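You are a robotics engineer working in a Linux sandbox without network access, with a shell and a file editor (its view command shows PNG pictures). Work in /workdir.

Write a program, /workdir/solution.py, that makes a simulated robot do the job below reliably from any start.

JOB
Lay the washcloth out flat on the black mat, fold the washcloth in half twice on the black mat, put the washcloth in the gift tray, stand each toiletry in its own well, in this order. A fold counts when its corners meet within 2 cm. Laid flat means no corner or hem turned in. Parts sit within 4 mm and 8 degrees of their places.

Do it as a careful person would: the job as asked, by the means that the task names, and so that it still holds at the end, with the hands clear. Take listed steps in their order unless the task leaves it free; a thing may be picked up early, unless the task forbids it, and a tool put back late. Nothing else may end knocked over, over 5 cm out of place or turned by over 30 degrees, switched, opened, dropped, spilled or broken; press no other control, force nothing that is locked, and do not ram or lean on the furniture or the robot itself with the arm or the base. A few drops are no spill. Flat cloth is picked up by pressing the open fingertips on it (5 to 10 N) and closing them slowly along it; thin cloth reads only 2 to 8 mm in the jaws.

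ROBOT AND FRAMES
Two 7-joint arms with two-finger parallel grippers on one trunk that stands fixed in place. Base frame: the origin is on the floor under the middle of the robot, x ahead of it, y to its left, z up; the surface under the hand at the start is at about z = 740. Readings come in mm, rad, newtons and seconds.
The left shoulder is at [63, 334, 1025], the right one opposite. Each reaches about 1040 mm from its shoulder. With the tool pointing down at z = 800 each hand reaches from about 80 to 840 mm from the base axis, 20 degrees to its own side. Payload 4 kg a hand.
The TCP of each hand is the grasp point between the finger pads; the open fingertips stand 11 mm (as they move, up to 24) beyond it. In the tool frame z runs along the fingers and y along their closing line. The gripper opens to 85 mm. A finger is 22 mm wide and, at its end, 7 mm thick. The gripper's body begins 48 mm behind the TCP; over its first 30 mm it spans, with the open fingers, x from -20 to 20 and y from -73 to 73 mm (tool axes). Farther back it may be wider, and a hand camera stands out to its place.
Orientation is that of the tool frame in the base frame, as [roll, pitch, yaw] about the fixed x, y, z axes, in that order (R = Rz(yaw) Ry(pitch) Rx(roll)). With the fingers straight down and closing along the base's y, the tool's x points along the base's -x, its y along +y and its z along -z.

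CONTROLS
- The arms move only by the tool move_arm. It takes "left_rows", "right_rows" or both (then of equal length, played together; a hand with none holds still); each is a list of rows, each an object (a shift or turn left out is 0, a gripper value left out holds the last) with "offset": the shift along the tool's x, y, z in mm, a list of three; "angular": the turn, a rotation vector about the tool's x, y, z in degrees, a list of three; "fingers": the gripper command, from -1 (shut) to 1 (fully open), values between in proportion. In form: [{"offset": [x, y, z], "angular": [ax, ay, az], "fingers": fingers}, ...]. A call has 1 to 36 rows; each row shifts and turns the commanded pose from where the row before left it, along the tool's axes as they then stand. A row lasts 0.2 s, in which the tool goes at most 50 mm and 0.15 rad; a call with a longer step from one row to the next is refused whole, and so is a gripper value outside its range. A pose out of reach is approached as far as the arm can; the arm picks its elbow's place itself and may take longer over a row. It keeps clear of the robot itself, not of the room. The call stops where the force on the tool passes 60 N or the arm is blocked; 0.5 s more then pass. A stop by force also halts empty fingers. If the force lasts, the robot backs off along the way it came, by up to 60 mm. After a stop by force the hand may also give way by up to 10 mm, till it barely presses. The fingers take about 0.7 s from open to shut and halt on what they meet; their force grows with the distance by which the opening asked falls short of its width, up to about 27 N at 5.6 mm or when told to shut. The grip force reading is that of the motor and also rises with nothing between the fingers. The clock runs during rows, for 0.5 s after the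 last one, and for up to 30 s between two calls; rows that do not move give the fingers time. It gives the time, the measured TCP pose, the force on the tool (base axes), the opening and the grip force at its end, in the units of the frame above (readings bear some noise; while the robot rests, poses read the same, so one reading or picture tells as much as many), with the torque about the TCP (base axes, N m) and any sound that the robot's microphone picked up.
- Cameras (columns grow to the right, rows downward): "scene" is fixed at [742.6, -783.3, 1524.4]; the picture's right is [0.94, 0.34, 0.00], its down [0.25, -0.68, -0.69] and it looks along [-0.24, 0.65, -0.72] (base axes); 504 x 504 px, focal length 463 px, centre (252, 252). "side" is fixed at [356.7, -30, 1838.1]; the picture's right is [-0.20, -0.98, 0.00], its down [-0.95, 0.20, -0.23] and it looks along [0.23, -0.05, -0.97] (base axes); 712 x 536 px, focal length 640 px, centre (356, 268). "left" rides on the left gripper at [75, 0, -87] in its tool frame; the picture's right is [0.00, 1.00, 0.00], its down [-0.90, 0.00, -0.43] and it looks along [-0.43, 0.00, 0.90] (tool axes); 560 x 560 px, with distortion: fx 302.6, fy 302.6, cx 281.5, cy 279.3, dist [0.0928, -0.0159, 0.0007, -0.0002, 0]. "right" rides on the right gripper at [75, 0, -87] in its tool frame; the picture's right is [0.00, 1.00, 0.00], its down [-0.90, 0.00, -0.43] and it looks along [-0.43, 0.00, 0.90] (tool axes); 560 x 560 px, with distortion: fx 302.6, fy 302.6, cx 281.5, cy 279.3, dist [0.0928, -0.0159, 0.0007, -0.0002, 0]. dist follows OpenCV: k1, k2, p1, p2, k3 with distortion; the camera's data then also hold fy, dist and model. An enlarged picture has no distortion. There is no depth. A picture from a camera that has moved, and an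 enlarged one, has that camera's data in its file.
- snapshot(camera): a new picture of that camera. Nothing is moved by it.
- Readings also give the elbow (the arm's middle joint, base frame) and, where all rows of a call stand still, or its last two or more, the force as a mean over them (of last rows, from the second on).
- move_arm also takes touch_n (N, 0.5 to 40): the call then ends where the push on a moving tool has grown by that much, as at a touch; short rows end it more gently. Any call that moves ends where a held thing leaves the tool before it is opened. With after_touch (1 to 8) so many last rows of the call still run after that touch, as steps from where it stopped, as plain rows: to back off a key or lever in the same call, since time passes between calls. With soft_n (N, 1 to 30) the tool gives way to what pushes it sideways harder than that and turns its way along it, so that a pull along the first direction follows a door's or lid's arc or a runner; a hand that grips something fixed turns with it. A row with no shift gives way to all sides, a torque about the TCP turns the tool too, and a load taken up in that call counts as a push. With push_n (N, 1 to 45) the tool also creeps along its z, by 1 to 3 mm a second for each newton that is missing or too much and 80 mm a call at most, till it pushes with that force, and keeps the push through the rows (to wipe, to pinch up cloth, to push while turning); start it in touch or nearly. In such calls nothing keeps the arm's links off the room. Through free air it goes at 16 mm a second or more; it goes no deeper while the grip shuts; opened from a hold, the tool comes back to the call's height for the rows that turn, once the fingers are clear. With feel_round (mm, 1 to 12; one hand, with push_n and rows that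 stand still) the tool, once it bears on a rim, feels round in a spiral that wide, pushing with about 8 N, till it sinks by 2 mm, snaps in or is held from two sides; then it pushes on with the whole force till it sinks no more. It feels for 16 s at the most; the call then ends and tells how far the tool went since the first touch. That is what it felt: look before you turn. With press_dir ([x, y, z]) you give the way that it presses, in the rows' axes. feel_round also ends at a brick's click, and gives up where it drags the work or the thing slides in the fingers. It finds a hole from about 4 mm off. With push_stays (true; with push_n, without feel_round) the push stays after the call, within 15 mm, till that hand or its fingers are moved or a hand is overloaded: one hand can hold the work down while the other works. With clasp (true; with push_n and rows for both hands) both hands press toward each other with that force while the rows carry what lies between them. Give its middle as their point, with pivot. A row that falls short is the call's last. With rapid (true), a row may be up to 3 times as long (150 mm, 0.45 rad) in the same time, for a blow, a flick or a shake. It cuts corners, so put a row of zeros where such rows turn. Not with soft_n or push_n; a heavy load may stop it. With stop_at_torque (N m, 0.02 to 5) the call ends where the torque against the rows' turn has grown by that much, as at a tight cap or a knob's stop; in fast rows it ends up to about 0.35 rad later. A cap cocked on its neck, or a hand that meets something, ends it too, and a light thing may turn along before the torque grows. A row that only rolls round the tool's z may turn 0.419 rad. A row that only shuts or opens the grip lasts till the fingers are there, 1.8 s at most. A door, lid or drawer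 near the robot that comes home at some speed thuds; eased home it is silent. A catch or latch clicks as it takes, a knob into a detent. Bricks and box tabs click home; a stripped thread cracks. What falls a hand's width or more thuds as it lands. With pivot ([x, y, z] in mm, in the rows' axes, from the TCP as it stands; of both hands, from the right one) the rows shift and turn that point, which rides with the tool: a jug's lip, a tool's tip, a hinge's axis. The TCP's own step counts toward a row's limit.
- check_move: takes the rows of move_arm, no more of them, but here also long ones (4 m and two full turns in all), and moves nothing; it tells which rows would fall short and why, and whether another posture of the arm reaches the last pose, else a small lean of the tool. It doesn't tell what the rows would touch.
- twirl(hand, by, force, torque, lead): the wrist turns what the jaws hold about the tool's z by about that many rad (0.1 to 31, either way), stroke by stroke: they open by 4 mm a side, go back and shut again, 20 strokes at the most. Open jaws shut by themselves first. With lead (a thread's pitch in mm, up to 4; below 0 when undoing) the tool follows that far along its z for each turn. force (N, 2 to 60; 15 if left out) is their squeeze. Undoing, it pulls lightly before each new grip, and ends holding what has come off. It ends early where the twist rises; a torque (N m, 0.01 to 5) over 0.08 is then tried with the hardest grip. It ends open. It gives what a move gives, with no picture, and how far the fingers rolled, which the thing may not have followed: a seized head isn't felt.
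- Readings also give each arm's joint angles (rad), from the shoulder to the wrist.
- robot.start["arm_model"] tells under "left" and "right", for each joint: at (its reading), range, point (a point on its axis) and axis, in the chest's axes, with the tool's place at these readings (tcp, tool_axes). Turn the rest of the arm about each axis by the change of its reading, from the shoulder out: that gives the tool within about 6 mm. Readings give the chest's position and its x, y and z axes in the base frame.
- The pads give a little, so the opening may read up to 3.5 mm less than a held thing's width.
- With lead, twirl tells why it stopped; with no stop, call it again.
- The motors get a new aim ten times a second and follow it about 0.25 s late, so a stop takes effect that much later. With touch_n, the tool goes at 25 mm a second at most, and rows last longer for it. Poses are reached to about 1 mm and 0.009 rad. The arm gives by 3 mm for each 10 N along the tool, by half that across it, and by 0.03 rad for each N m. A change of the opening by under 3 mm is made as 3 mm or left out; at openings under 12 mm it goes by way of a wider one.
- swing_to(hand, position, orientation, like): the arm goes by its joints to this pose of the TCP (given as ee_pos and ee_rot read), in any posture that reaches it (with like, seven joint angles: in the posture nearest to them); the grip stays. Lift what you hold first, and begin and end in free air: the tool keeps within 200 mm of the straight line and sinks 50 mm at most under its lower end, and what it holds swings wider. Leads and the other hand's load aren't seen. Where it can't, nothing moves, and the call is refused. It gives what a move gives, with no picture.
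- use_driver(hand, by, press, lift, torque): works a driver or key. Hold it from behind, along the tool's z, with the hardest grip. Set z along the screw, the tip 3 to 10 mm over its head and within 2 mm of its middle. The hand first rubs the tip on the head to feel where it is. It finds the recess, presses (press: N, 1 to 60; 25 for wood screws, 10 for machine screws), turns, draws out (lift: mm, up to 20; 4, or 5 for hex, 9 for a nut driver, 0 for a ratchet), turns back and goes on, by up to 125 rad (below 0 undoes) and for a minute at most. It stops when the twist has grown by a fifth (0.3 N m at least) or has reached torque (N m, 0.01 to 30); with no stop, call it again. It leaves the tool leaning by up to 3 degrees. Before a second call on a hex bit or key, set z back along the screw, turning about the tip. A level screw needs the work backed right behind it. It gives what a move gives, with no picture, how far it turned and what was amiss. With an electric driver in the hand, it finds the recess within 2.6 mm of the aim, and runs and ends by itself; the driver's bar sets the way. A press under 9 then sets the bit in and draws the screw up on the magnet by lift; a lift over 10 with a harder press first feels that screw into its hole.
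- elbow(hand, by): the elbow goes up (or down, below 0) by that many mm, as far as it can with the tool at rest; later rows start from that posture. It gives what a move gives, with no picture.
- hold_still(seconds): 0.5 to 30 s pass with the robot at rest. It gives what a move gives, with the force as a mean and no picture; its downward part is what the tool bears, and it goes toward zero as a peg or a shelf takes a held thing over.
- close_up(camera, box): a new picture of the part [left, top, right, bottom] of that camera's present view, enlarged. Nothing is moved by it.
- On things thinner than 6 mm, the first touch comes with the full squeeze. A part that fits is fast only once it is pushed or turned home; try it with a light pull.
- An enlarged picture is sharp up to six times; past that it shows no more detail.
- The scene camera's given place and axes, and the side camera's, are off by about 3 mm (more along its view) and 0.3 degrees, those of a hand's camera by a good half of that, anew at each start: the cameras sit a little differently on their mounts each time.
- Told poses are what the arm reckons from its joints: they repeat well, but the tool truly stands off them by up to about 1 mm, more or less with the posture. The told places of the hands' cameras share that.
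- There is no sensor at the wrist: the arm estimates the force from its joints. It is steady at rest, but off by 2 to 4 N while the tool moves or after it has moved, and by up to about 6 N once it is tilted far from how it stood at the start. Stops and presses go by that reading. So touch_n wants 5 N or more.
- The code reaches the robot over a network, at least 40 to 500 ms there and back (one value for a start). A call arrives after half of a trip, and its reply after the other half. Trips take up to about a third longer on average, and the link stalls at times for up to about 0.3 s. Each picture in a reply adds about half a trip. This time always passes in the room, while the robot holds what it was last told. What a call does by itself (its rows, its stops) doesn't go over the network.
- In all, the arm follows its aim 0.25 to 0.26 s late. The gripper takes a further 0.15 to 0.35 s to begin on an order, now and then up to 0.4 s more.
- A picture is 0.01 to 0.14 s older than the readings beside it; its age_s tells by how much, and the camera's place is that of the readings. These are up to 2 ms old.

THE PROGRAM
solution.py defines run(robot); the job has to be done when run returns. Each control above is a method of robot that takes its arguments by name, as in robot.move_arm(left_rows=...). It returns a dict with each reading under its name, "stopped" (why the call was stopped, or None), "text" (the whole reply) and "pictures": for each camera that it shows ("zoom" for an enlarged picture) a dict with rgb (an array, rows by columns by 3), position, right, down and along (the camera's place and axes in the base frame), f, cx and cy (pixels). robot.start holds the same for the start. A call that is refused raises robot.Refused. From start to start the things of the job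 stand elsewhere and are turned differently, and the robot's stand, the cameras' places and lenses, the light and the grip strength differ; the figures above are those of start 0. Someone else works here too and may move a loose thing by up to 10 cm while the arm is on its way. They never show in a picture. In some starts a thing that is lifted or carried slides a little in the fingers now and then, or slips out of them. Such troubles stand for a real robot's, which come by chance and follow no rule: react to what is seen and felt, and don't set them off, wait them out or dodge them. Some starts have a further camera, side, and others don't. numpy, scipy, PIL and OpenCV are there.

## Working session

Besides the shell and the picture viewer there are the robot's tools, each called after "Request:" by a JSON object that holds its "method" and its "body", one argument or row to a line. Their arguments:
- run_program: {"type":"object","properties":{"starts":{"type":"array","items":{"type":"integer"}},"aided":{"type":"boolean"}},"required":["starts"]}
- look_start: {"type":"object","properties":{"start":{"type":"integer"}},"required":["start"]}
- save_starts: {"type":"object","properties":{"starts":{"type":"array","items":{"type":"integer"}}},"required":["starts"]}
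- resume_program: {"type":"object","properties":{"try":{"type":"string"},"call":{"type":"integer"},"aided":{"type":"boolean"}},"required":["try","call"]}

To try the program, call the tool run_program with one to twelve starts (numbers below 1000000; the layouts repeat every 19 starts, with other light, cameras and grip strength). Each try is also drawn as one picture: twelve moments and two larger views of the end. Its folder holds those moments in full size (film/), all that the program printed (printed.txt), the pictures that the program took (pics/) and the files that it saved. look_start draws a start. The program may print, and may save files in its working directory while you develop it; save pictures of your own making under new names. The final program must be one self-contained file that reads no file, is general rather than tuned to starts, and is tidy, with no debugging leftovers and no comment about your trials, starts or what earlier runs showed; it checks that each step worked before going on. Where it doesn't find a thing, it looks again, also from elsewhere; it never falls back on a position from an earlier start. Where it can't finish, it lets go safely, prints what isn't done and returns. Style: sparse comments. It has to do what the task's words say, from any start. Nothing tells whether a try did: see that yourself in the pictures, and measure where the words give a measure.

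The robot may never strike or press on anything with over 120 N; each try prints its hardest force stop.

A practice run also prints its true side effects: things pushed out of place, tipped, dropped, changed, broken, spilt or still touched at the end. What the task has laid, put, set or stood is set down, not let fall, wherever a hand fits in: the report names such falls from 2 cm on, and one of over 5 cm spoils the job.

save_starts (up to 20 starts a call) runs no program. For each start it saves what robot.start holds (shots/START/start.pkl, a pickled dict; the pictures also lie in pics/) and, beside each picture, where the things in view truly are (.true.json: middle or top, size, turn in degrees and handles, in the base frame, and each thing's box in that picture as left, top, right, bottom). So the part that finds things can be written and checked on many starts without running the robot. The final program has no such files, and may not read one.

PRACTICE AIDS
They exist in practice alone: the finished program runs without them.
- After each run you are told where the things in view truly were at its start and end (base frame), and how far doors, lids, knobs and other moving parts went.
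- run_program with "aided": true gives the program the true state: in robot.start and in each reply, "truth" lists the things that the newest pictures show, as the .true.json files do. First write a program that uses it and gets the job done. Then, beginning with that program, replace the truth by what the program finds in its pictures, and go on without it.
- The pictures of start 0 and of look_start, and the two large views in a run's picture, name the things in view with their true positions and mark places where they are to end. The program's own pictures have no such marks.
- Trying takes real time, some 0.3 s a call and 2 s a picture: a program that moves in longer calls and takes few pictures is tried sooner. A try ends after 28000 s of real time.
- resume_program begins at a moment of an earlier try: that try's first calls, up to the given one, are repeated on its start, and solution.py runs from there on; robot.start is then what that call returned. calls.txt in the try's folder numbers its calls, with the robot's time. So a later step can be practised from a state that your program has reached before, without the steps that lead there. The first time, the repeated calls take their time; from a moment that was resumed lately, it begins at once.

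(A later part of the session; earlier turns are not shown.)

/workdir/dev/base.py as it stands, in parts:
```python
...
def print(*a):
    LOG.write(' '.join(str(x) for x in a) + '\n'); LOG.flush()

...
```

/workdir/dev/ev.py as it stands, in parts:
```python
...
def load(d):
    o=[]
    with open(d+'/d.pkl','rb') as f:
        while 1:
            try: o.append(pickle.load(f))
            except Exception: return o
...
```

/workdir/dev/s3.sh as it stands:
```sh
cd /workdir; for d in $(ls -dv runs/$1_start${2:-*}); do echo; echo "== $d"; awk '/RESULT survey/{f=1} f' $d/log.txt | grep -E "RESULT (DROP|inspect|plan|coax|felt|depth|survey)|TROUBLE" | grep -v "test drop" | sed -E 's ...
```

```bash
cd /workdir && cat src/e_cloth.py
```

```text
# ---------------------------------------------------------------- handling the cloth

JAWS = 55.0
BITE = 49.0
SPAN = CLOTH - 46
SAFE_Z = TABLE + 170
FOLD_TOLERANCE = 20.0


class Pinch:
    """A hold on the cloth. The inner finger lands on `spot`, and `way` leads from the outer finger to it.

    With no layers given, both fingers land on the cloth, either side of the spot, and take a tuck of its top.
    """

    def __init__(self, hand, spot, way, sign, jaws=JAWS, layers=1):
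        self.hand, self.way, self.sign, self.jaws, self.layers = hand, way, sign, jaws, layers
        self.step, self.steepest = {0: (0, 0), 1: (2, 20), 2: (8, 20), 4: (17, 20)}[layers]
        self.spot = at(spot, MAT_TOP + self.step + 1)
        leans = {deg: lean(self.tool(way), toward(way + 90), deg) for deg in range(-36, 37, 4)}
        eases = {}
        for deg, self.R in leans.items():
            eases[deg] = min(0.1, ease(hand, *self.above(0)), ease(hand, *self.above(90, jaws))) - abs(deg) / 300
        best = max(eases, key=eases.get)
        self.R, self.ease = leans[best], eases[best]
        self.mark, self.spot = self.spot, self.spot + toward(way + 90) * np.clip(best / 2.5, -7, 7)

    def tool(self, way):
        return down(way + 90 * self.sign)

    def twist(self):
        """Roughly how far the wrist's last joint is from the middle of its range."""
        return wrap(heading(self.R[:, 0]) - heading(self.spot - shoulder(self.hand)))

    def above(self, height, opening=None):
        """The pose, raised by `height`, with the inner fingertip on the cloth and the outer one on the mat."""
        opening = 6.0 * self.layers if opening is None else opening
        R = lean(self.R, toward(self.way), min(self.steepest, 57 * self.step / (opening + 7)))
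        back = self.sign * R[:, 1] * opening / 2 if self.layers else 0
        return tcp(self.spot + UP * height - back, R, opening), R

    def closing(self):
        openings = np.arange(self.jaws - 4, max(14, 5 * self.layers), -4)
        poses = [(*self.above(0, w), w) for w in openings] + [(*self.above(0, openings[-1] - 8), 0)] * 3
        return rows_of(self.above(0, self.jaws), poses)

    def pose(self, tip, way, slope=0.0, slope_way=0.0):
        return within_reach(self.hand, tip, lean(self.tool(way), toward(slope_way), slope))


def pinches_at(hand, spot, way, jaws=JAWS, layers=1):
    """The pinch with the hand either way round, the easier first."""
    both = [Pinch(hand, spot, way, sign, jaws, layers) for sign in (1, -1)]
    return sorted(both, key=lambda g: abs(g.twist()) / 3000 - g.ease)


def corner_pinches(hand, corner):
    return pinches_at(hand, corner.point + corner.inward * BITE, heading(corner.inward))


class Cloth:
    """Looks at the washcloth, takes hold of it and lays it out flat."""

    def __init__(self, rig, finder):
        self.rig, self.finder = rig, finder
        self.mat = None

    def spot(self, x, y, z=0.0):
        return self.mat.spot(x, y, CLOTH_TOP + z)

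    def berth(self, x, y, z):
        """A spot relative to where on the mat the flat cloth is easiest to reach."""
        return self.spot(x + np.clip((630 - self.mat.centre[0]) / 3, -3, 15), y - 14, z)

    def on_mat(self, points, margin):
        return np.all(np.abs(self.mat.local(points)[..., :2]) < MAT / 2 - margin)

    def parked(self, hand):
        y = self.mat.centre[1]
        p = vec(470, max(y + 300, 420) if hand == 'left' else y - 380, TABLE + 230)
        yaw = max(range(-180, 180, 15), key=lambda a: min(0.1, ease(hand, p, down(a)))
                  - abs(self.rig.roll_to(hand, p, down(a))) / 50)
        return p, down(yaw)

    def park(self, hand):
        if norm(self.rig.pose(hand)[0] - self.parked(hand)[0]) > 15:
            self.rig.rise([hand], SAFE_Z)
            self.rig.travel({hand: self.parked(hand)}, OPEN)

    def find_mat(self):
        rig = self.rig
        rig.rise(HANDS, SAFE_Z)
        for x, y in ((510, 160), (450, 300), (600, 0), (450, -150)):
            self.mat = Mat(x, y, 0)
            for _ in range(3):
                rig.travel({'left': rig.vantage('left', self.spot(0, 0), self.spot(-40, 0, 555)),
                            'right': self.parked('right')}, OPEN)
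                box = mat_box(rig.snap('left'))
                log('MAT', box)  # DEV
                if box is None or box[1].min() < 150:
                    break
                self.mat = Mat(*box[0][:2], box[2])
                if np.abs(np.sort(box[1]) - MAT).max() < 14:
                    return self.calibrate()
        raise Trouble('the mat was not found')

    def calibrate(self):
        def sight(view):
            points = self.mat.edges()[0]
            shown, cloth = self.rig.unhidden('left', view, points), pink_mask(view)
            if cloth is not None:
                shown &= view.sample(cv2.dilate(np.uint8(cloth), None, iterations=6), points[None])[0] == 0
            mat = fit_site(view, self.mat, shown, 10)
            self.mat = mat or self.mat
            return mat, shown

        self.rig.calibrate('left', [self.rig.vantage('left', self.spot(0, 0), self.spot(0, 0, height), [self.mat.yaw + yaw])
                                    for yaw, height in ((90, 420), (0, 300), (-90, 420))], sight)

    def view(self, hand, target, half=215.0):
        """A picture from above of all within `half` of the target."""
        rig = self.rig
        eye = target + UP * max(250, 2.05 * half + 30)
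        goals = {hand: rig.vantage(hand, target, eye, self.mat.yaw + vec(0, 90, -90, 180))}
        if not self.holds(OTHER[hand]):
            goals[OTHER[hand]] = self.parked(OTHER[hand])
        rig.rise(goals, SAFE_Z)
        rig.travel(goals, OPEN)
        return rig.zoom(hand, square(target, half, self.mat.yaw))

    def find(self):
        """A hand that sees the whole cloth, its view, and the cloth's outline."""
        for hand, x, y in (('left', 0, 0), ('right', -40, -300), ('left', 0, 250), ('right', 0, -600)):
            target = self.spot(x, y)
            for _ in range(3):
                view = self.view(hand, target)
                outline = cloth_outline(view, CLOTH_TOP)
                if outline is None or area(outline) < 4000:
                    break
                if view.inside(view.project(outline), 4).all():
                    return hand, view, outline
                target = box_round(outline)[0]
        raise Trouble('the washcloth was not found')

    def corners(self, hand, first, target, half=215.0):
        """Takes a second picture beside the first, to tell corners lying on the mat from folds."""
        p, R = self.rig.pose(hand)
        swings = [turn(toward(angle + 90), 14) for angle in (0, 180, 90 * SIDE[hand])]
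        poses = [(target + swing @ (p - target), swing @ R) for swing in swings]
        self.rig.travel({hand: max(poses, key=lambda pose: min(0.1, ease(hand, *pose)) - pose[0][0] / 1e4)})
        found = lying_corners([first, self.rig.zoom(hand, square(target, half, self.mat.yaw))], CLOTH_TOP)
        log_corners(self.rig, found)  # DEV
        return [corner for corner in found if corner.score > 15]

    def room(self, g):
        """How far the open hand stays from the tray in taking this pinch."""
        return clearance(self.finder.tray.edges()[0], g.above(0, g.jaws), g.jaws).min()

    def holds(self, hand):
        return 1.0 < self.rig.width(hand) < 29

    def pinch(self, pinches, outline, slack=30.0):
        """Presses the open fingertips down and sweeps the outer one up to the inner one."""
        rig = self.rig
        hands = [g.hand for g in pinches]
        if not rig.travel({g.hand: g.above(90, g.jaws) for g in pinches}, pinches[0].jaws):
            raise Trouble('the cloth is out of reach')
        for g in pinches:
            distances = np.linalg.norm((outline - g.spot + toward(g.way) * g.jaws * 0.9 * bool(g.layers))[:, :2], axis=1)
            edge = outline[np.argmin(distances)]
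            view = rig.zoom(g.hand, square(edge, 60, g.way))
            now = cloth_outline(view, edge[2])
            if now is None or np.linalg.norm(now - edge, axis=1).min() > slack:
                raise Trouble('the cloth is no longer where it was seen')
        rig.move({g.hand: [g.above(45 if g.layers else 70, g.jaws)] for g in pinches}, 25)
        rig.move({g.hand: [g.above(5, g.jaws)] for g in pinches}, touch_n=6)
        for _ in range(4):
            rig.call('move_arm', **{hand + '_rows': [{}] * 4 for hand in hands}, push_n=7)
            if all(rig.force(hand)[2] > 3 for hand in hands):
                break
        rig.call('move_arm', **{g.hand + '_rows': g.closing() for g in pinches}, push_n=7)
        rig.move({hand: [(rig.pose(hand)[0] + UP * 14, rig.pose(hand)[1])] for hand in hands}, 7)
        if not all(map(self.holds, hands)):
            raise Trouble('the fingers missed the cloth')

    def carry(self, paths, step=15.0):
        """Moves the holding hands through their poses, and checks that the cloth came along."""
        self.rig.move(paths, step)
        if not all(map(self.holds, paths)):
            raise Trouble('the cloth slipped out of the fingers')
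        if any(norm(self.rig.pose(hand)[0] - path[-1][0]) > 45 for hand, path in paths.items()):
            raise Trouble('the arm could not carry the cloth there')

    def release(self, ways, opening=30.0, away=60.0):
        """Opens the hands and draws each out of the cloth in its given direction."""
        rig = self.rig
        rig.fingers(ways, opening)
        rig.move({hand: [within_reach(hand, rig.tip(hand) + toward(way) * away + UP * z, rig.pose(hand)[1]) for z in (2, 90)]
                  for hand, way in ways.items()}, 15)

    def let_down(self):
        """Lays whatever is held on the mat and lets go."""
        rig = self.rig
        held = list(filter(self.holds, HANDS))
        if held:
            x, y, z = self.mat.local(np.mean([rig.tip(hand) for hand in held], 0))
            shift = self.spot(*np.clip((x, y), -110, 110)) - self.spot(x, y)
            if z > TABLE + 50:
                rig.move({hand: [within_reach(hand, at(rig.tip(hand) + shift, level), rig.pose(hand)[1])
                                 for level in (max(z, TABLE + 80), TABLE + 50)] for hand in held}, 15)
        rig.fingers(HANDS, JAWS)
        rig.rise(HANDS, SAFE_Z)

    def edge_pose(self, g, hang_way, span, x, z, swing):
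        """One hand's pose in holding an edge stretched across the mat; `swing` turns it toward the robot."""
        side = SIDE[g.hand]
        return g.pose(self.berth(x, side * span / 2, z), hang_way + 45 * side * swing,
                      35, self.mat.yaw - side * (90 - 45 * swing))

    def pair(self, options, hanging=True):
        """The best of the options for both hands: its merit, the pinches, and their `way` once the cloth hangs."""
        best = []
        for pinches in itertools.product(*options):
            across = heading(pinches[0].spot - pinches[1].spot)
            body = sum(np.sin(np.radians(g.way - across)) * len(choices) ** 2 for g, choices in zip(pinches, options))
            way = self.mat.yaw + 180 * (body > 0)
            merit = (sum(g.ease - abs(self.rig.roll_to(g.hand, *g.above(0))) / 100 for g in pinches)
                     - any(self.room(g) < 1 and not self.holds(g.hand) for g in pinches)
                     + min(0, gap(*(g.above(0, g.jaws) for g in pinches)) - 20) / 60)
            if hanging:
                merit += min(min(0.15, ease(g.hand, *self.edge_pose(g, way, SPAN, *place)))
                             for g in pinches for place in ((120, 200, 0), (-105, 0, 1)))
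                merit -= sum(max(0, abs(g.twist() + wrap(way - g.way)) - 130) for g in pinches) / 30
            best.append((merit, pinches, way))
        log('PAIR', *[b[0] for b in best], gap(*(g.above(0, g.jaws) for g in max(best, key=lambda b: b[0])[1])))  # DEV
        return max(best, key=lambda choice: choice[0])

    def spread(self, pinches, way, span):
        """Lifts the cloth by two neighbouring corners, draws it just taut and trails it onto the mat."""
        rig = self.rig

        def edge(width, *places):
            return {g.hand: [self.edge_pose(g, way, width, *place) for place in places] for g in pinches}

        left, right = map(rig.tip, HANDS)
        centre, across = (left + right) / 2, left - right
        top, slack = self.berth(60, 0, CLOTH + 10), span - 30
        paths = {}
        for g in pinches:
            side, path = SIDE[g.hand], []
            for s, rise in ((0, 0.5), (0.25, 0.8), (0.5, 1), (0.75, 1)):
                angle = heading(across) + s * wrap(self.mat.yaw + 90 - heading(across))
                reach = min(slack, norm(across) * (1 - rise) + slack * rise) / 2
                tip = at(centre + (top - centre) * s, CLOTH_TOP + (CLOTH + 10) * rise) + toward(angle) * side * reach
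                path.append(g.pose(tip, g.way + s * wrap(way - g.way), 35 * s, angle + 90 + 90 * side))
            paths[g.hand] = path + [self.edge_pose(g, way, slack, 60, CLOTH + 10, 0)]
        self.carry(paths, 30)
        rig.move(edge(span, (60, CLOTH + 10, 0)), 1.5, touch_n=9)
        if rig.state['stopped']:
            span = max(slack, norm(rig.tip('left') - rig.tip('right')) - 3)
        log('RESULT taut', int(span), int(slack + 30), rig.force('left'))  # DEV
        self.carry(edge(span, (175, CLOTH - 15, 0)), 30)
        self.carry(edge(span, (150, 220, 0), (20, 115, 0.4), (-77, 22, 1), (-105, 10, 1)), 22)
        self.release({hand: self.mat.yaw + 135 * SIDE[hand] for hand in HANDS})

    def trail(self, g):
        """Lifts the held cloth till it hangs free, and draws it out across the mat."""
        rig, hand = self.rig, g.hand
        way = 225 if hand == 'left' else 45
        self.carry({hand: [within_reach(hand, at(rig.tip(hand), TABLE + 410), rig.pose(hand)[1])]}, 20)
        R = max((g.tool(self.mat.yaw + way + a) for a in (0, 180)), key=lambda R: R[:, 0] @ (self.spot(0, 0) - shoulder(hand)))
        poses = [within_reach(hand, self.spot(*toward(way)[:2] * along, z), R) for along, z in ((-130, 400), (-130, 300), (160, 25))]
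        rig.travel({hand: poses[0]})
        self.carry({hand: poses[1:]}, 22)
        self.release({hand: self.mat.yaw + way}, JAWS, 30)

    def shake_out(self, outline, spot):
        """Takes the cloth by a tuck of its top layer, so that its folds fall open."""
        hand = 'left' if self.mat.local(spot)[1] > -MAT[1] / 2 else 'right'
        g = max((pinches_at(hand, spot, heading(middle(outline) - spot) + a, 45, 0)[0] for a in (90, 45, 135, 0)),
                key=lambda g: min(3, self.room(g)))
        self.park(OTHER[hand])
        self.pinch([g], outline)
        self.trail(g)

    def draw_out(self, outline, g):
        """Draws one corner out of the heap, and spreads the cloth if the next corner shows at the end of its edge."""
        hand, other = g.hand, OTHER[g.hand]
        self.park(other)
        self.pinch([g], outline)
        g.spot = self.spot(*np.clip(self.mat.local(g.spot - toward(g.way) * 135)[:2], (-230, -270), (180, 230)))
        self.carry({hand: [g.pose(g.mark + UP * 60, g.way), g.pose(g.spot + UP * 70, g.way)]}, 22)
        target = g.spot + toward(g.way) * 210
        view = self.view(other, target, 170)
        for second in self.corners(other, view, target, 170):
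            if (195 < norm(second.point - g.spot) < CLOTH and second.score > 30 and max(second.lengths) > 150
                    and second.sides[np.argmax(second.lengths)] @ unit(g.spot - second.point) > 0.9):
                merit, pinches, way = self.pair([[g] if h == hand else corner_pinches(h, second) for h in HANDS])
                if merit > -0.5:
                    self.pinch([pinches[HANDS.index(other)]], cloth_outline(view, CLOTH_TOP))
                    return self.spread(pinches, way, SPAN)
        log('RESULT no neighbour')  # DEV
        self.park(other)
        self.trail(g)

    def open_out(self, hand, view, outline, attempt, misses):
        """Does the most promising of the moves that open the cloth further; after a miss, the next kind."""
        if self.on_mat(middle(outline), 40) and not looks_folded(outline) and misses % 3 < 2:
            corners = self.corners(hand, view, box_round(outline)[0])
            plans = []
            for worth, *ends in side_pairs(outline, corners + blunt_corners(outline, corners))[:5]:
                ends.sort(key=lambda c: -c.point[1])
                merit, pinches, way = self.pair([corner_pinches(h, c) for h, c in zip(HANDS, ends)])
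                span = SPAN if worth > 100 else min(SPAN, norm(pinches[0].mark - pinches[1].mark) + 20)
                if merit > -0.5 and (worth > 100 or attempt % 4 or not corners):
                    plans.append((worth + 60 * merit, pinches, way, span))
            if plans and misses % 3 == 0:
                _, pinches, way, span = max(plans, key=lambda plan: plan[0])
                log('RESULT plan %d span %d' % (_, span))  # DEV
                self.pinch(pinches, outline)
                return self.spread(pinches, way, span)
            for corner in corners:
                g = corner_pinches('left' if corner.inward[1] < 0 else 'right', corner)[0]
                if self.room(g) > 1:
                    return self.draw_out(outline, g)
        self.shake_out(outline, well_inside(outline, self.mat.yaw + 135 + 100 * (attempt // 2)))

    def stroke(self, strokes, height):
        """Draws the cloth along under the shut fingertips; `strokes` gives each hand's spot and shift."""
        rig, paths = self.rig, {}
        for hand, (spot, shift) in strokes.items():
            tip = at(spot, height)
            R = max((down(self.mat.yaw + a * SIDE[hand]) for a in (0, 90, 180, 270)[:5 - len(strokes)]),
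                    key=lambda R: 9 * min(0, ease(hand, *within_reach(hand, tip, R))) - abs(rig.roll_to(hand, tip, R)))
            paths[hand] = [within_reach(hand, tip + move, R) for move in (UP * 70, UP * 15, 0, shift, shift, shift + UP * 12)]
        if rig.travel({hand: path[0] for hand, path in paths.items()}, 0):
            rig.move({hand: path[1:2] for hand, path in paths.items()}, 20)
            rig.move({hand: path[2:] for hand, path in paths.items()}, 4, touch_n=14)
        rig.rise(strokes, SAFE_Z)

    def brush(self, outline):
        """Brushes the near hem open, just above the cloth, from the inside out."""
        frame = Site(0, 0, box_round(outline)[2])
        x, y, _ = frame.local(outline).T
        hem = x.max() - CLOTH
        strokes = {}
        for hand, side in SIDE.items():
            edge = side * (side * y[x < hem + 120]).max()
            strokes[hand] = frame.spot(hem + 105, edge - side * 32, 0), frame.spot(-110, side * 18, 0)
        self.stroke(strokes, MAT_TOP + 7)

    def lay_flat(self):
        """Returns the outline and the corners of the cloth once it lies flat on the mat."""
        misses = 0
        for attempt in range(24):
            hand, view, outline = self.find()
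            flat_result(self.rig, 'round%d' % attempt); cv2.imwrite('round_%03d.jpg' % _N[0], view.rgb[..., ::-1])  # DEV
            if not flat_corners(outline) and area(outline) > 0.78 * CLOTH ** 2 and self.on_mat(outline, 1):
                self.brush(outline)
                hand, view, outline = self.find()
                flat_result(self.rig, 'brushed'); cv2.imwrite('round_%03d.jpg' % _N[0], view.rgb[..., ::-1])  # DEV
            corners = flat_corners(outline)
            if corners and self.on_mat(outline, 1):
                yaw = box_round(outline)[2]
                self.stroke({h: (c.point + c.inward * 23, toward(yaw + 122 * SIDE[h]) * 22)
                             for h, c in zip(HANDS, corners[1:3])}, MAT_TOP + 2)
                hand, view, outline = self.find()
                corners = flat_corners(outline)
                flat_result(self.rig, 'smooth')  # DEV
                if corners and self.on_mat(outline, -5):
                    return outline, corners
            try:
                self.open_out(hand, view, outline, attempt, misses)
                misses = 0
            except Trouble as trouble:
                log('TROUBLE', trouble)  # DEV
                misses += 1
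                self.let_down()
        raise Trouble('the washcloth could not be laid flat')


class Folder(Cloth):
    """Folds the flat washcloth twice and puts it in the tray."""

    # The second fold pushes the inner sheet out to the left at one end; leading it a little evens that out.
    LEADS = (5.0, 13.0)

    def outline(self, hand, target, half):
        outline = cloth_outline(self.view(hand, target, half), target[2])
        if outline is None or not looks_folded(outline):
            raise Trouble('the washcloth does not lie neatly folded')
        return outline

    def layers(self, hand, near, way):
        """Looks down on stacked corners; gives the top one, the corner of a square round them all, and the outline."""
        view = self.view(hand, near - toward(way) * 15, 85)
        outline = cloth_outline(view, near[2] - 3)
        if outline is None:
            raise Trouble('the cloth is no longer where it was seen')
        outer = at(outer_corner(outline, way), near[2])
        top = top_corner(view, outer, way)
        log_layers(self.rig, view, top, outer, way)  # DEV
        return outer if top is None else top, outer, outline

    def first_fold(self, outline, corners):
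        """Takes the two far corners over to the near ones."""
        yaw = box_round(outline)[2]
        ahead, left = toward(yaw), toward(yaw + 90)
        options = []
        for hand, corner in zip(HANDS, corners[::3]):
            spot = corner.point - ahead * BITE - left * SIDE[hand] * 24
            slants = [pinches_at(hand, spot, yaw + 180 + slant) for slant in (0, -8, 8, -16, 16, -24, 24)]
            options.append(max(slants, key=lambda both: min(both[0].ease, -0.05)))
        pinches = self.pair(options, False)[1]
        self.pinch(pinches, outline, 12)
        paths = {}
        for g, corner, lead in zip(pinches, corners[1:3], self.LEADS):
            span = at(corner.point + ahead * (BITE + 4) + left * (lead - SIDE[g.hand] * 24) - g.mark, 0)
            paths[g.hand] = [g.pose(g.spot + span * s + UP * z, g.way, slope, yaw) for s, z, slope in (
                (0.12, 42, -8), (0.3, 72, -8), (0.5, 85, 0), (0.7, 74, 10), (0.88, 48, 25), (1, 16, 35))]
        self.carry(paths)
        self.release({hand: yaw + 180 for hand in HANDS})

    def true_up(self, bottom, ahead, way, lead):
        """Strokes a top corner of the doubled cloth onto the one below it."""
        bottom = at(bottom, MAT_TOP + 15)
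        for strokes in range(4):
            top, outer, outline = self.layers('left', bottom, way)
            if (bottom - outer) @ ahead > 8:
                top = at(jutting_tip(outline, outer, toward(way) - ahead * 1.5), bottom[2])
            miss = bottom + lead - top
            stack(self.rig, 'f1up %d %d' % tuple(miss[:2]), heading(ahead))  # DEV
            if not 4 < norm(miss) < 45 or strokes == 3:
                break
            # Pushing would raise a ruck, so a corner that went too far is pulled back from near the crease.
            spot = top - toward(way) * 28 + ahead * 65 * (miss @ ahead > 6)
            self.stroke({'left': (spot, miss + unit(miss))}, MAT_TOP + 9 - 0.7 * strokes)
        if norm(top - bottom) > FOLD_TOLERANCE:
            raise Trouble('the corners of the first fold do not meet')

    def second_fold(self, left_end, right_end):
        """Takes the right end of the doubled cloth over to its left end, given its lower corners."""
        left = unit(left_end - right_end)
        way = heading(left)
        outline = self.outline('left', at((left_end + right_end) / 2 + toward(way - 90) * CLOTH / 4, MAT_TOP + 10), 180)
        stack(self.rig, 'f1', way - 90)  # DEV
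        edge = outline[np.argmin(np.linalg.norm(outline - right_end - toward(way - 90) * 60, axis=1))]
        g = pinches_at('left', edge + left * 52, way, 60, 2)[0]
        self.pinch([g], outline, 12)
        span = left * ((left_end + right_end - 2 * g.mark) @ left + 13.5) + toward(way - 90) * 2
        self.carry({'left': [g.pose(g.spot + span * s + UP * z, way, slope, way + 180) for s, z, slope in (
            (0.12, 38, -20), (0.3, 62, -10), (0.5, 74, 0), (0.7, 68, 15), (0.88, 48, 28), (1, 22, 35))]})
        self.release({'left': way}, 40, 75)

    def stacked(self, hand, outline):
        """The top corner of the twice folded cloth, then the tips of the layers that show below it."""
        way = box_round(outline)[2] + 135
        top, outer, edge = self.layers(hand, outer_corner(outline, way) + UP * 9, way)
        return np.array([top] + [jutting_tip(edge, outer, toward(way + a)) for a in (-28, 0, 28)])

    def fold(self):
        """Lays the cloth flat and folds it twice; returns its outline and how far apart its corners lie."""
        outline, corners = self.lay_flat()
        order_corners(self.rig)  # DEV
        ends = [corner.point for corner in corners[1:3]]
        left = unit(ends[0] - ends[1])
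        yaw = heading(left) - 90
        self.first_fold(outline, corners)
        stack(self.rig, 'f1raw', yaw)  # DEV
        for end, way, lead in zip(ends, (135, 225), self.LEADS):
            self.true_up(end, toward(yaw), yaw + way, left * lead)
        self.second_fold(*ends)
        for strokes in range(4):
            outline = self.outline('left', at(ends[0] + toward(yaw - 45) * 100, MAT_TOP + 14), 120)
            tips = self.stacked('left', outline)
            juts = (tips - ends[0]) @ left
            miss = toward(yaw) * 0.8 * (4 - (tips[0] - ends[0]) @ toward(yaw)) + left * 0.65 * (5 - juts[0] - juts.max())
            stack(self.rig, 'f2 left seen %d jut %d lag %d' % (extent(*tips, ends[0]), juts[0], juts.max()), yaw)  # DEV
            if not 4.5 < norm(miss) < 35 or strokes == 3:
                return outline, extent(*tips, ends[0])
            log('RESULT stroke', miss[:2])  # DEV
            self.stroke({'left': (tips[0] - toward(yaw + 135) * 32, miss)}, MAT_TOP + 16)

    def put_in(self, outline):
        """Takes the folded cloth by its last crease and trails it over the rim into the tray."""
        rig, finder = self.rig, self.finder
        centre, sides, yaw = box_round(outline)
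        back = sides[1] / 2 - 44
        self.park('left')
        finder.find_tray()
        g = pinches_at('right', centre - toward(yaw + 90) * back - toward(yaw) * 10, yaw + 90, 56, 4)[0]
        self.pinch([g], outline, 12)
        stack(self.rig, 'pinched', yaw)  # DEV

        def over(y, z, tilt):
            tray = finder.tray
            return g.pose(tray.spot(COMPARTMENT - 6, y - back + 4, TRAY_FLOOR + z), tray.yaw + 90, tilt, tray.yaw + 90)

        lifts = [g.pose(g.spot + toward(g.way) * y + UP * z, g.way, tilt, g.way) for y, z, tilt in ((-5, 28, -3.3), (-30, 48, -15))]
        self.carry({'right': lifts + [over(190, 64, -15), over(100, 62, -15)]}, 12)
        rig.travel({'left': rig.vantage('left', finder.tray.spot(40, 0, TRAY_TOP), finder.tray.spot(130, 400, TABLE + 430), [90])})
        finder.follow_tray(rig.snap('left'))
        self.carry({'right': [over(40, 56, -15), over(5, 42, -11.5), over(0, 26, -8)]}, 10)
        rig.fingers(['right'], 36)
        rig.go('right', rig.pose('right')[0] + UP * 50 - finder.tray.R[:, 1] * 12, step=8)

    def check_in_tray(self):
        """Returns how far apart the corners of the cloth in the tray are."""
        view = self.view('right', self.finder.tray.spot(COMPARTMENT / 2, 0, TRAY_TOP), 160)
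        self.finder.follow_tray(view)
        outline = cloth_outline(view, TRAY_FLOOR + 14)
        if outline is None or not looks_folded(outline) or np.any(
                np.abs(self.finder.tray.local(outline)[:, :2] - (COMPARTMENT, 0)) > (90, 99)):
            raise Trouble('the washcloth does not lie folded in the tray')
        yaw = box_round(outline)[2]
        ahead, left, tips = toward(yaw), toward(yaw + 90), self.stacked('right', outline)
        # The bottom corner may be hidden, but it lies a known length from each crease.
        jut = 2 * (tips[0] - outer_corner(outline, yaw + 225)) @ left - (CLOTH - 14)
        lag = (outer_corner(outline, yaw + 45) - tips[0]) @ ahead - (CLOTH / 2 - 5)
        stack(self.rig, 'f2 right seen %d jut %d lag %d' % (extent(*tips, tips[0] - left * jut + ahead * lag), jut, lag), yaw)  # DEV
        return extent(*tips, tips[0] - left * jut + ahead * lag)

    def pack(self):
        """Does the cloth's part of the job, afresh where the folds come out badly; True if the corners meet."""
        for tries_left in reversed(range(5)):
            try:
                outline, spread = self.fold()
                if spread < FOLD_TOLERANCE - 1 or not tries_left:
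                    self.put_in(outline)
                    spread = self.check_in_tray()
                    if spread < FOLD_TOLERANCE - tries_left / 2 or not tries_left:
                        return spread < FOLD_TOLERANCE
            except Trouble as trouble:
                log('TROUBLE', trouble)  # DEV
                self.let_down()
                if not tries_left:
                    raise
```

```bash
cd /workdir && ls runs/036_start104/ && sh dev/s3.sh 036 104 4000
```

```text
calls.txt
d.pkl
film
film.png
log.txt
pics
printed.txt
solution.py

== runs/036_start104
sv2|in-tone|DROPPED cream ([117,-103,796],0)|sv2|I crea [494,-292,794] t0 t0|plan 1367|I crea [356,-423,760] t0 t0|in-crea|DROPPED soap ([108,-180,752],90)|sv2|DROPPED serum ([-70,-152,753],90)|sv2|DROPPED balm ([-178,-217,749],90)|sv2|I soap [486,-370,752] t90 t90|plan 13|I soap [638,-423,765] t0 t0|in-soap|I seru [307,-340,752] t89 t90|plan 5|I seru [499,-366,752] t89 t90|plan 70|I seru [500,-364,778] t0 t0|in-seru|I balm [200,-406,749] t89 t90|plan 3|I balm [637,-423,749] t89 t90|plan 68|I balm [644,-424,749] t89 t90|plan 94|I balm [566,-366,771] t0 t0|in-balm|
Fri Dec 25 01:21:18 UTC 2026
```

View /workdir/runs/036_start104/film.png

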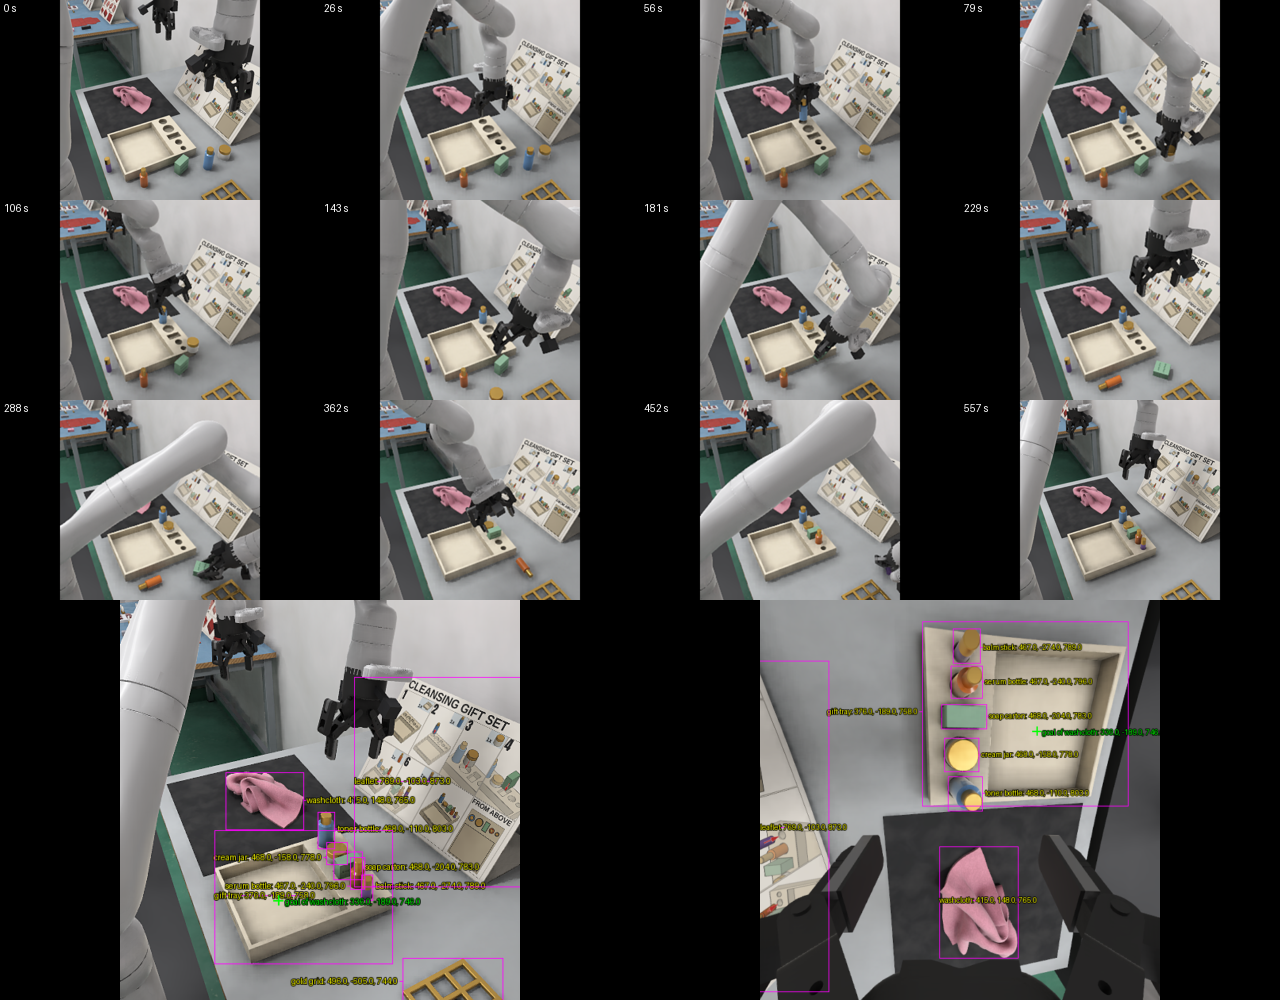

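```bash
cd /workdir && ls shots | head -50; python3 - <<'E'
import json,glob
for s in range(19):
    fs=glob.glob(f'shots/{s}/pics/*.true.json')
    seen={}
    for f in fs:
        d=json.load(open(f))
        items=d if isinstance(d,list) else d.get('things',d)
        if s==0 and not seen: print(str(d)[:1500])
        try:
            for t in items: seen[t['name']]=t
        except Exception as e: print(e);break
    print(s,{k[:14]:[round(x) for x in (v.get('middle') or v.get('top'))] for k,v in seen.items() if any(w in k for w in('leaf','tray','card','stand','box','bin'))})
E
```

```text
0
1
10
11
12
13
14
15
16
17
18
19
2
3
4
5
6
7
8
9
{'time_s': 0.0, 'things': [{'name': 'washcloth', 'centre': [533.0, 50.0, 768.0], 'corners': [[455.0, 121.0, 757.0], [572.0, -81.0, 745.0], [621.0, -20.0, 783.0], [571.0, 128.0, 763.0]], 'top_z': 807.0, 'own_corners': [[538.0, 116.0, 749.0], [492.0, 31.0, 745.0], [572.0, -81.0, 745.0], [579.0, 120.0, 745.0]], 'lies_open': 0.29, 'box': [237, 264, 359, 359]}, {'name': 'gift tray', 'top': [486.0, -240.0, 746.0], 'size': [194.0, 176.0], 'yaw': -90.0}, {'name': 'toner bottle', 'centre': [477.0, -466.0, 785.0], 'size': [32.0, 32.0, 90.0], 'yaw': 88.0, 'tilt': 0, 'foot_top_z': [740.0, 830.0], 'box': [577, 282, 612, 308]}, {'name': 'cream jar', 'centre': [679.0, -408.0, 760.0], 'size': [42.0, 42.0, 40.0], 'yaw': 4.0, 'tilt': 0, 'foot_top_z': [740.0, 780.0], 'box': [512, 180, 541, 209]}, {'name': 'soap carton', 'centre': [774.0, -454.0, 765.0], 'size': [24.0, 48.0, 50.0], 'yaw': -64.0, 'tilt': 0, 'foot_top_z': [740.0, 790.0], 'box': [521, 121, 556, 159]}, {'name': 'serum bottle', 'centre': [480.0, -380.0, 778.0], 'size': [25.0, 25.0, 76.0], 'yaw': -102.0, 'tilt': 0, 'foot_top_z': [740.0, 816.0], 'box': [531, 294, 556, 314]}, {'name': 'balm stick',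 'centre': [390.0, -376.0, 771.0], 'size': [18.0, 18.0, 62.0], 'yaw': -16.0, 'tilt': 0, 'foot_top_z': [740.0, 802.0], 'box': [544, 350, 566, 364]}, {'name': 'purple colour pan', 'centre': [496.0, -570.0, 744.0], 'size': [28.0, 28.0, 8.0], 'yaw': -103.0, 'tilt': 0, 'foot_top_z': [740.0, 748.0], 'box': [631, 268, 650, 285]}, {'name': 'pink colouTraceback (most recent call last):
  File "<stdin>", line 12, in <module>
TypeError: 'NoneType' object is not iterable
```

```bash
cd /workdir && python3 - <<'E'
import json,glob
for s in range(19):
    fs=glob.glob(f'shots/{s}/pics/*.true.json')
    seen={}
    for f in fs:
        d=json.load(open(f))
        for t in d['things']:
            if 'centre' in t: seen[t['name']]=t
    tr=seen.get('gift tray'); lf=seen.get('leaflet')
    if tr and lf:
        print(s,tr['centre'],tr['yaw'],[a-b for a,b in zip(lf['centre'],tr['centre'])],lf['size'],lf['yaw'], {k[:6]:[int(a-b) for a,b in zip(v['centre'][:2],tr['centre'])] for k,v in seen.items() if k in('gold grid',)})
    else: print(s, list(seen))
E
grep -n -i "leaflet" runs/036_start104/log.txt | head
```

```text
0 ['washcloth', 'toner bottle', 'cream jar', 'soap carton', 'serum bottle', 'balm stick', 'purple colour pan', 'pink colour pan', 'gold grid', 'gift tray', 'blue colour pan', 'cream colour pan', 'brown colour pan', 'palette lid', 'palette case']
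1 ['washcloth', 'toner bottle', 'cream jar', 'soap carton', 'serum bottle', 'balm stick', 'gift tray', 'pink colour pan', 'purple colour pan', 'brown colour pan', 'blue colour pan', 'cream colour pan']
2 [426.0, -90.0, 758.0] -90.0 [376.0, 286.0, 115.0] [420.0, 193.0, 265.0] -93.0 {'gold g': [120, -315]}
3 [426.0, -90.0, 758.0] -90.0 [349.0, 184.0, 115.0] [420.0, 193.0, 265.0] -98.0 {'gold g': [120, -315]}
4 ['washcloth', 'toner bottle', 'cream jar', 'soap carton', 'serum bottle', 'balm stick', 'purple colour pan', 'pink colour pan', 'gift tray', 'blue colour pan', 'gold grid', 'brown colour pan', 'cream colour pan', 'palette lid']
5 [476.0, -190.0, 758.0] -90.0 [335.0, 246.0, 115.0] [420.0, 193.0, 265.0] -88.0 {'gold g': [120, -315]}
6 [526.0, -140.0, 758.0] -90.0 [374.0, 185.0, 115.0] [420.0, 193.0, 265.0] -86.0 {'gold g': [120, -315]}
7 ['washcloth', 'toner bottle', 'cream jar', 'soap carton', 'serum bottle', 'balm stick', 'gold grid', 'gift tray', 'purple colour pan', 'cream colour pan', 'pink colour pan', 'blue colour pan', 'palette lid', 'brown colour pan']
8 [426.0, -90.0, 758.0] -90.0 [355.0, 71.0, 115.0] [420.0, 193.0, 265.0] -81.0 {'gold g': [120, -315]}
9 [376.0, -190.0, 758.0] -90.0 [363.0, 88.0, 115.0] [420.0, 193.0, 265.0] -88.0 {'gold g': [120, -315]}
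10 [426.0, -140.0, 758.0] -90.0 [343.0, 198.0, 115.0] [420.0, 193.0, 265.0] -102.0 {'gold g': [120, -315]}
11 ['washcloth', 'toner bottle', 'cream jar', 'soap carton', 'serum bottle', 'balm stick', 'gift tray', 'purple colour pan', 'pink colour pan', 'blue colour pan', 'gold grid', 'brown colour pan', 'cream colour pan']
12 [476.0, -90.0, 758.0] -90.0 [334.0, 180.0, 115.0] [420.0, 193.0, 265.0] -103.0 {'gold g': [120, -315]}
13 ['washcloth', 'toner bottle', 'cream jar', 'soap carton', 'serum bottle', 'balm stick', 'purple colour pan', 'gift tray', 'pink colour pan', 'gold grid', 'cream colour pan', 'blue colour pan', 'brown colour pan', 'palette lid']
14 ['washcloth', 'toner bottle', 'cream jar', 'soap carton', 'serum bottle', 'balm stick', 'pink colour pan', 'gift tray', 'purple colour pan', 'brown colour pan', 'blue colour pan', 'cream colour pan', 'gold grid']
15 [476.0, -40.0, 758.0] -90.0 [361.0, 172.0, 115.0] [420.0, 193.0, 265.0] -90.0 {'gold g': [120, -315]}
16 [526.0, -190.0, 758.0] -90.0 [332.0, 202.0, 115.0] [420.0, 193.0, 265.0] -100.0 {'gold g': [120, -315]}
17 [426.0, -140.0, 758.0] -90.0 [324.0, 191.0, 115.0] [420.0, 193.0, 265.0] -95.0 {'gold g': [120, -315]}
18 ['washcloth', 'toner bottle', 'cream jar', 'soap carton', 'serum bottle', 'balm stick', 'gift tray', 'purple colour pan', 'pink colour pan', 'gold grid', 'blue colour pan', 'cream colour pan', 'brown colour pan']
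```

```bash
cd /workdir && cat dev/t_plan4.py; cat dev/t_plan5.py; cat dev/shim.py
```

```text
import sys,time,os,json,glob; os.chdir('/tmp'); sys.path.insert(0,'/workdir')
from solution import *
import solution as S
from multiprocessing import Pool
class R: pass
L=[]
for s in range(19):
    T={}
    for f in glob.glob(f'/workdir/shots/{s}/pics/*.true.json'):
        for t in json.load(open(f))['things']:
            if 'centre' in t: T[t['name']]=t
    L.append(T)
order=sorted(WELLS,key=lambda n:-WELLS[n][0])
def one(a):
    s,k,seed=a
    rng=np.random.default_rng(seed); T=L[s]; n=order[k]
    p=Packer(R()); p.tray=Tray(*T['gift tray']['centre'][:2],0); p.placed=set(order[:k])
    others={m:Thing(m,at(T[m]['centre'],TABLE),turn(UP,T[m]['yaw'])) for m in order[k+1:]}
    while 1:
        x,y=rng.uniform(-130,290),rng.uniform(-250,0)
        t=Thing(n,p.tray.spot(x,y,TABLE),turn(UP,rng.uniform(0,360))@turn((0,1,0),90)).resting(TABLE); t=t.moved(at(p.tray.spot(x,y,0)-t.middle,0))
        if p.over_tray(t.surface(),12).any(): continue
        if any(spatial.distance.cdist(t.surface(),o.surface()).min()<8 for o in others.values()): continue
        break
    h=[]; G=[]; t0=time.time()
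    S.log=lambda *a: G.append(a)
    crowd=''
    for j in range(1,6):
      p.things={**others,n:t}
      try: pose,w,t2=p.plan_righting(t)
      except TypeError:
        if others: others={}; p.placed=set(order)-{n}; crowd='c'; continue
        j='X%d'%j; break
      h.append((p.tray.local(t.middle)[:2].astype(int).tolist(), int(heading(t.R[:,2])), round(t.R[2,2],2), int(w), G[-1][1], round(ease(HAND,*pose),2), round(clearance(p.surroundings(t),pose,w+12).min()))); t=t2
      if t.upright: break
      t=t.moved(at(rng.normal(0,1.5,2),0),turn(UP,rng.normal(0,2)))
    else: j='L'
    return crowd+str(j),(s,n),round(time.time()-t0),h
import collections
A=[(s,k,s*10+k+1000*int(sys.argv[1])) for s in range(19) for k in range(5)]
o=Pool(os.cpu_count()).map(one,A,1)
print(collections.Counter(r[0] for r in o), max(r[2] for r in o))
for r in o:
    if r[0] not in ('1','2') or min(h[-2] for h in r[3])<0 or min(h[-1] for h in r[3])<1: print(*r)
import sys,time,os; os.chdir('/tmp'); sys.path.insert(0,'/workdir')
from solution import *
class R: pass
for tx,ty in ((376,-190),(426,-90),(526,-240),(626,-290)):
  for n,x,y,z,tilt,yaw in (('serum bottle',58,-118,778,31,90),('serum bottle',16,-122,775,43,80),('balm stick',76,-116,771,25,90),('toner bottle',60,-122,785,25,90),('serum bottle',148,-40,778,31,180)):
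    p=Packer(R()); p.tray=Tray(tx,ty,0); p.placed=set(PARTS)-{n}
    t=Thing(n,np.zeros(3),turn(UP,yaw)@turn((0,1,0),tilt)); t=t.moved(p.tray.spot(x,y,z)-t.middle)
    p.things={n:t}; pl=p.plan_righting(t)
    print(tx,n,x,tilt,pl and (pl[0][1][:,2].round(2),pl[1],pl[2].upright,round(clearance(p.surroundings(t),pl[0],pl[1]+12).min(),1)))

import time as _time
_LOG = open('log.txt', 'w'); _T0 = _time.time(); _N = [0]; VERBOSE = [1]
np.set_printoptions(precision=1, suppress=True, linewidth=200)
def _fmt(x):
    if isinstance(x, (float, np.floating)): return '%.2f' % x
    if isinstance(x, np.ndarray): return str(np.round(x.astype(float), 1).tolist())
    if isinstance(x, (list, tuple)): return '(' + ', '.join(_fmt(v) for v in x) + ')'
    return str(x)
def log(*a):
    _LOG.write(' '.join(_fmt(x) for x in a) + '\n'); _LOG.flush()
_PREV = {}
def truth(rig, name, key='centre'):
    for t in rig.state.get('truth') or []:
        if t['name'] == name and key in t: return t
def note(rig, name, rep):
    _N[0] += 1
    s = '#%d %s' % (_N[0], name[:5])
    if 't' in rep:
        s += ' t=%.1f r=%d' % (rep['t'], _time.time() - _T0)
        for h in HANDS:
            cur = np.array(rep[h + '_ee_pos'] + [rep[h + '_width'], rep[h + '_gripper_force'] / 3, rep[h + '_joint angles'][6] * 30])
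            if h not in _PREV or np.abs(cur - _PREV[h]).max() > 0.7:
                s += ' | %s %s F%s w%.1f g%.0f' % (h[0].upper(), rep[h + '_ee_pos'], rep[h + '_force'], rep[h + '_width'], rep[h + '_gripper_force'])
                if VERBOSE[0] > 1: s += ' q%s' % np.round(rep[h + '_joint angles'], 1).tolist()
            _PREV[h] = cur
        t = truth(rig, 'washcloth')
        if t:
            c = np.array(t['own_corners']).astype(int)
            if 'c' not in _PREV or np.abs(c - _PREV['c']).max() > 1:
                s += ' | C ' + ' '.join(','.join(map(str, v)) for v in c) + ' o%.2f top%d' % (t['lies_open'], t['top_z']); _PREV['c'] = c
    for t in rep.get('truth') or []:
        if (t['name'] in PARTS or t['name'] == 'gift tray') and 'centre' in t:
            c = np.array(t['centre'] + [t['tilt']])
            if t['name'] not in _PREV or np.abs(c - _PREV[t['name']]).max() > 0.5:
                p, R = rig.pose('right'); rel = (c[:3] - p) @ R
                s += ' | %s %s' % (t['name'][:4], c.astype(int).tolist()) + (' in%s' % np.round(rel, 1).tolist() if norm(rel) < 60 else '')
            _PREV[t['name']] = c
    log(s.replace(', ', ','))
    for l in rep['text'].split('\n'):
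        if not l.startswith(('t:', 'left_', 'right_', 'chest', 'taken')) and 'joints allow' not in l and 'of its own' not in l:
            log('   >>', l.split('; the commanded')[0][:220])
def show(rig, cam, Pt, r):
    if not SHOW[0]: return
    if cam not in _PREV:
        try: _PREV[cam] = View(rig.robot.start['pictures'][cam]) if cam in rig.robot.start['pictures'] else View(rig.call('snapshot', camera=cam)['pictures'][cam])
        except Exception: return
    view = _PREV[cam]; uv = view.project(Pt + r * np.vstack([np.eye(3), -np.eye(3)]))
    half = min((uv.max(0) - uv.min(0)).max() / 2, view.size.min() / 2)
    mid = np.clip((uv.max(0) + uv.min(0)) / 2, half, view.size - half)
    v = rig.call('close_up', camera=cam, box=[int(round(v)) for v in (*(mid - half), *(mid + half))])['pictures']['zoom']
    cv2.imwrite('show_%03d.jpg' % _N[0], v['rgb'][..., ::-1])
SHOW = [1]
def corners(rig): return np.array(truth(rig, 'washcloth')['own_corners'], float)
P = {}
def log_corners(rig, cs):
    C = corners(rig) if truth(rig, 'washcloth') else np.zeros((1, 3))
    for c in cs:
        k = np.argmin(np.linalg.norm((C - c.point)[:, :2], axis=1))
        log('CORNER', c.point[:2], 'true', k, 'err', int(norm((C[k] - c.point)[:2])), 'score', int(c.score), 'h', int(c.height), 'ang', int(c.angle), 'rad', c.radius, 'len', *c.lengths)
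KEYS = {(533, 50): 0, (576, 190): 1, (500, 269): 2, (501, 239): 3, (543, 120): 4, (518, 142): 5, (517, 175): 6, (492, 203): 7, (484, 289): 8, (415, 148): 9, (477, 183): 10, (546, 161): 11, (496, 231): 12, (527, 84): 13, (628, 76): 14, (514, 306): 15, (538, 110): 16, (471, 199): 17, (534, 263): 18}
def layout(rig):
    m = np.array(truth(rig, 'washcloth')['centre'][:2])
    return KEYS[min(KEYS, key=lambda k: norm(m - k))]
def result(rig, tag, view=None):
    t = truth(rig, 'washcloth')
    if view is not None: cv2.imwrite('view_%s.jpg' % tag, view.rgb[..., ::-1])
    if not t: return
    C = corners(rig); D = np.linalg.norm((C[:, None] - C)[..., :2], axis=2); D3 = np.linalg.norm(C[:, None] - C, axis=2)
    s = ''
    if tag.startswith('f1'):
        for i in np.argsort(-C[:, 1])[[0, 3]]:
            j = np.argsort(D[i])[1]; a, b = (i, j) if C[i, 2] > C[j, 2] else (j, i); s += ' %d-%d%s' % (a, b, (C[a] - C[b]).astype(int).tolist())
    else:
        o = np.argsort(C[:, 2]); s = 'maxxy %d max3 %d ' % (D.max(), D3.max()) + str((C[o] - C[o[0]]).astype(int)[1:].tolist())
    log('RESULT', tag, '#%d' % _N[0], s.replace(', ', ','), 'open', t['lies_open'], 'top', int(t['top_z']), t['centre'], '' if view is None else box_round(cloth_outline(view, 752)))

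import pickle
_D = open('d.pkl', 'wb')
def keep(rig, hand, view):
    pickle.dump(dict(kind='view', n=_N[0], hand=hand, pose=rig.pose(hand), width=rig.width(hand), origin=view.origin, axes=view.axes, truth=rig.state.get('truth'), cast=P.get('cast')), _D); _D.flush()
def log_miss(rig, part):
    for h in part: pickle.dump(dict(kind='miss', n=_N[0], hand=h, goal=part[h][-1], pose=rig.pose(h), stopped=rig.state['stopped']), _D)
def flat_result(rig, tag):
    t = truth(rig, 'washcloth')
    if not t: return
    C = corners(rig); c = C - C.mean(0); o = np.argsort(np.arctan2(c[:, 1], c[:, 0]) % (2 * np.pi)); c = c[o]
    log('RESULT', tag, '#%d' % _N[0], 'open', t['lies_open'], 'top', int(t['top_z']), 'spans', str(np.linalg.norm((c - np.roll(c, 1, 0))[:, :2], axis=1).astype(int)), 'diag', str((np.linalg.norm((c[:2] - c[2:])[:, :2], axis=1) / 2 ** .5).astype(int)), 'z', str((C[o, 2] - 745).astype(int)), 'at', str(C.mean(0)[:2].astype(int)), 'yaw %d' % (heading(c[0] - c[3]) - 90))
def stack(rig, tag, yaw, view=None):
    t = truth(rig, 'washcloth')
    if not t: return
    if view is not None:
        cv2.imwrite('%s_%03d.jpg' % (tag, _N[0]), view.rgb[..., ::-1])
        pickle.dump(dict(kind='stack', tag=tag, n=_N[0], view=view.__dict__, C=corners(rig)[P['order']], yaw=yaw, par={k: v for k, v in P.items()}), _D); _D.flush()
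    C = corners(rig)[P['order']] @ turn(UP, yaw); D = np.linalg.norm((C[:, None] - C)[..., :2], axis=2)
    s = str(np.round([C[1] - C[0], C[2] - C[3]]).astype(int).tolist()) + ' max %d' % max(D[0, 1], D[2, 3]) if tag[:2] == 'f1' else str(np.round(C[1:] - C[0]).astype(int).tolist()) + ' max %d' % D.max()
    o = None if view is None else cloth_outline(view, 754)
    log('RESULT', tag, '#%d' % _N[0], s.replace(', ', ','), 'top', int(t['top_z']), '' if o is None else '%s fill %.2f' % (box_round(o)[1].astype(int), area(o) / box_round(o)[1].prod()))
def order_corners(rig):
    if truth(rig, 'washcloth'):
        c = corners(rig) - corners(rig).mean(0); P['order'] = [int(np.argmax(c @ toward(a))) for a in (135, 45, -45, -135)]
def log_layers(rig, view, top, outer, way):
    if not truth(rig, 'washcloth') or 'order' not in P: log('LAYERS', top, outer); return
    C = corners(rig)[P['order']]; k = 2 if wrap(way) < 0 else 1 if norm(C[0] - C[3]) > 150 else 3
    A = np.array([toward(way - 45), toward(way + 45)]); near = C[np.linalg.norm(C - C[k], axis=1) < 80]
    log('LAYERS', k, 'top err', None if top is None else A @ (top - C[k]), 'outer err', A @ outer - (near @ A.T).max(0))
    pickle.dump(dict(kind='layers', n=_N[0], view=view.__dict__, c=C[k], outer=outer, way=way), _D); _D.flush()

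def log_thing(rig, tag, th):
    t = truth(rig, th.name)
    log('THING' if tag == 'spot' else 'RESULT', tag, th.name[:4], th.middle, 'tilt %d' % np.degrees(np.arccos(np.clip(th.R[2, 2], -1, 1))), 'q', th.score, th.quality, *(() if not t else ('err', th.middle - t['centre'], 'tilt', t['tilt'])))
```

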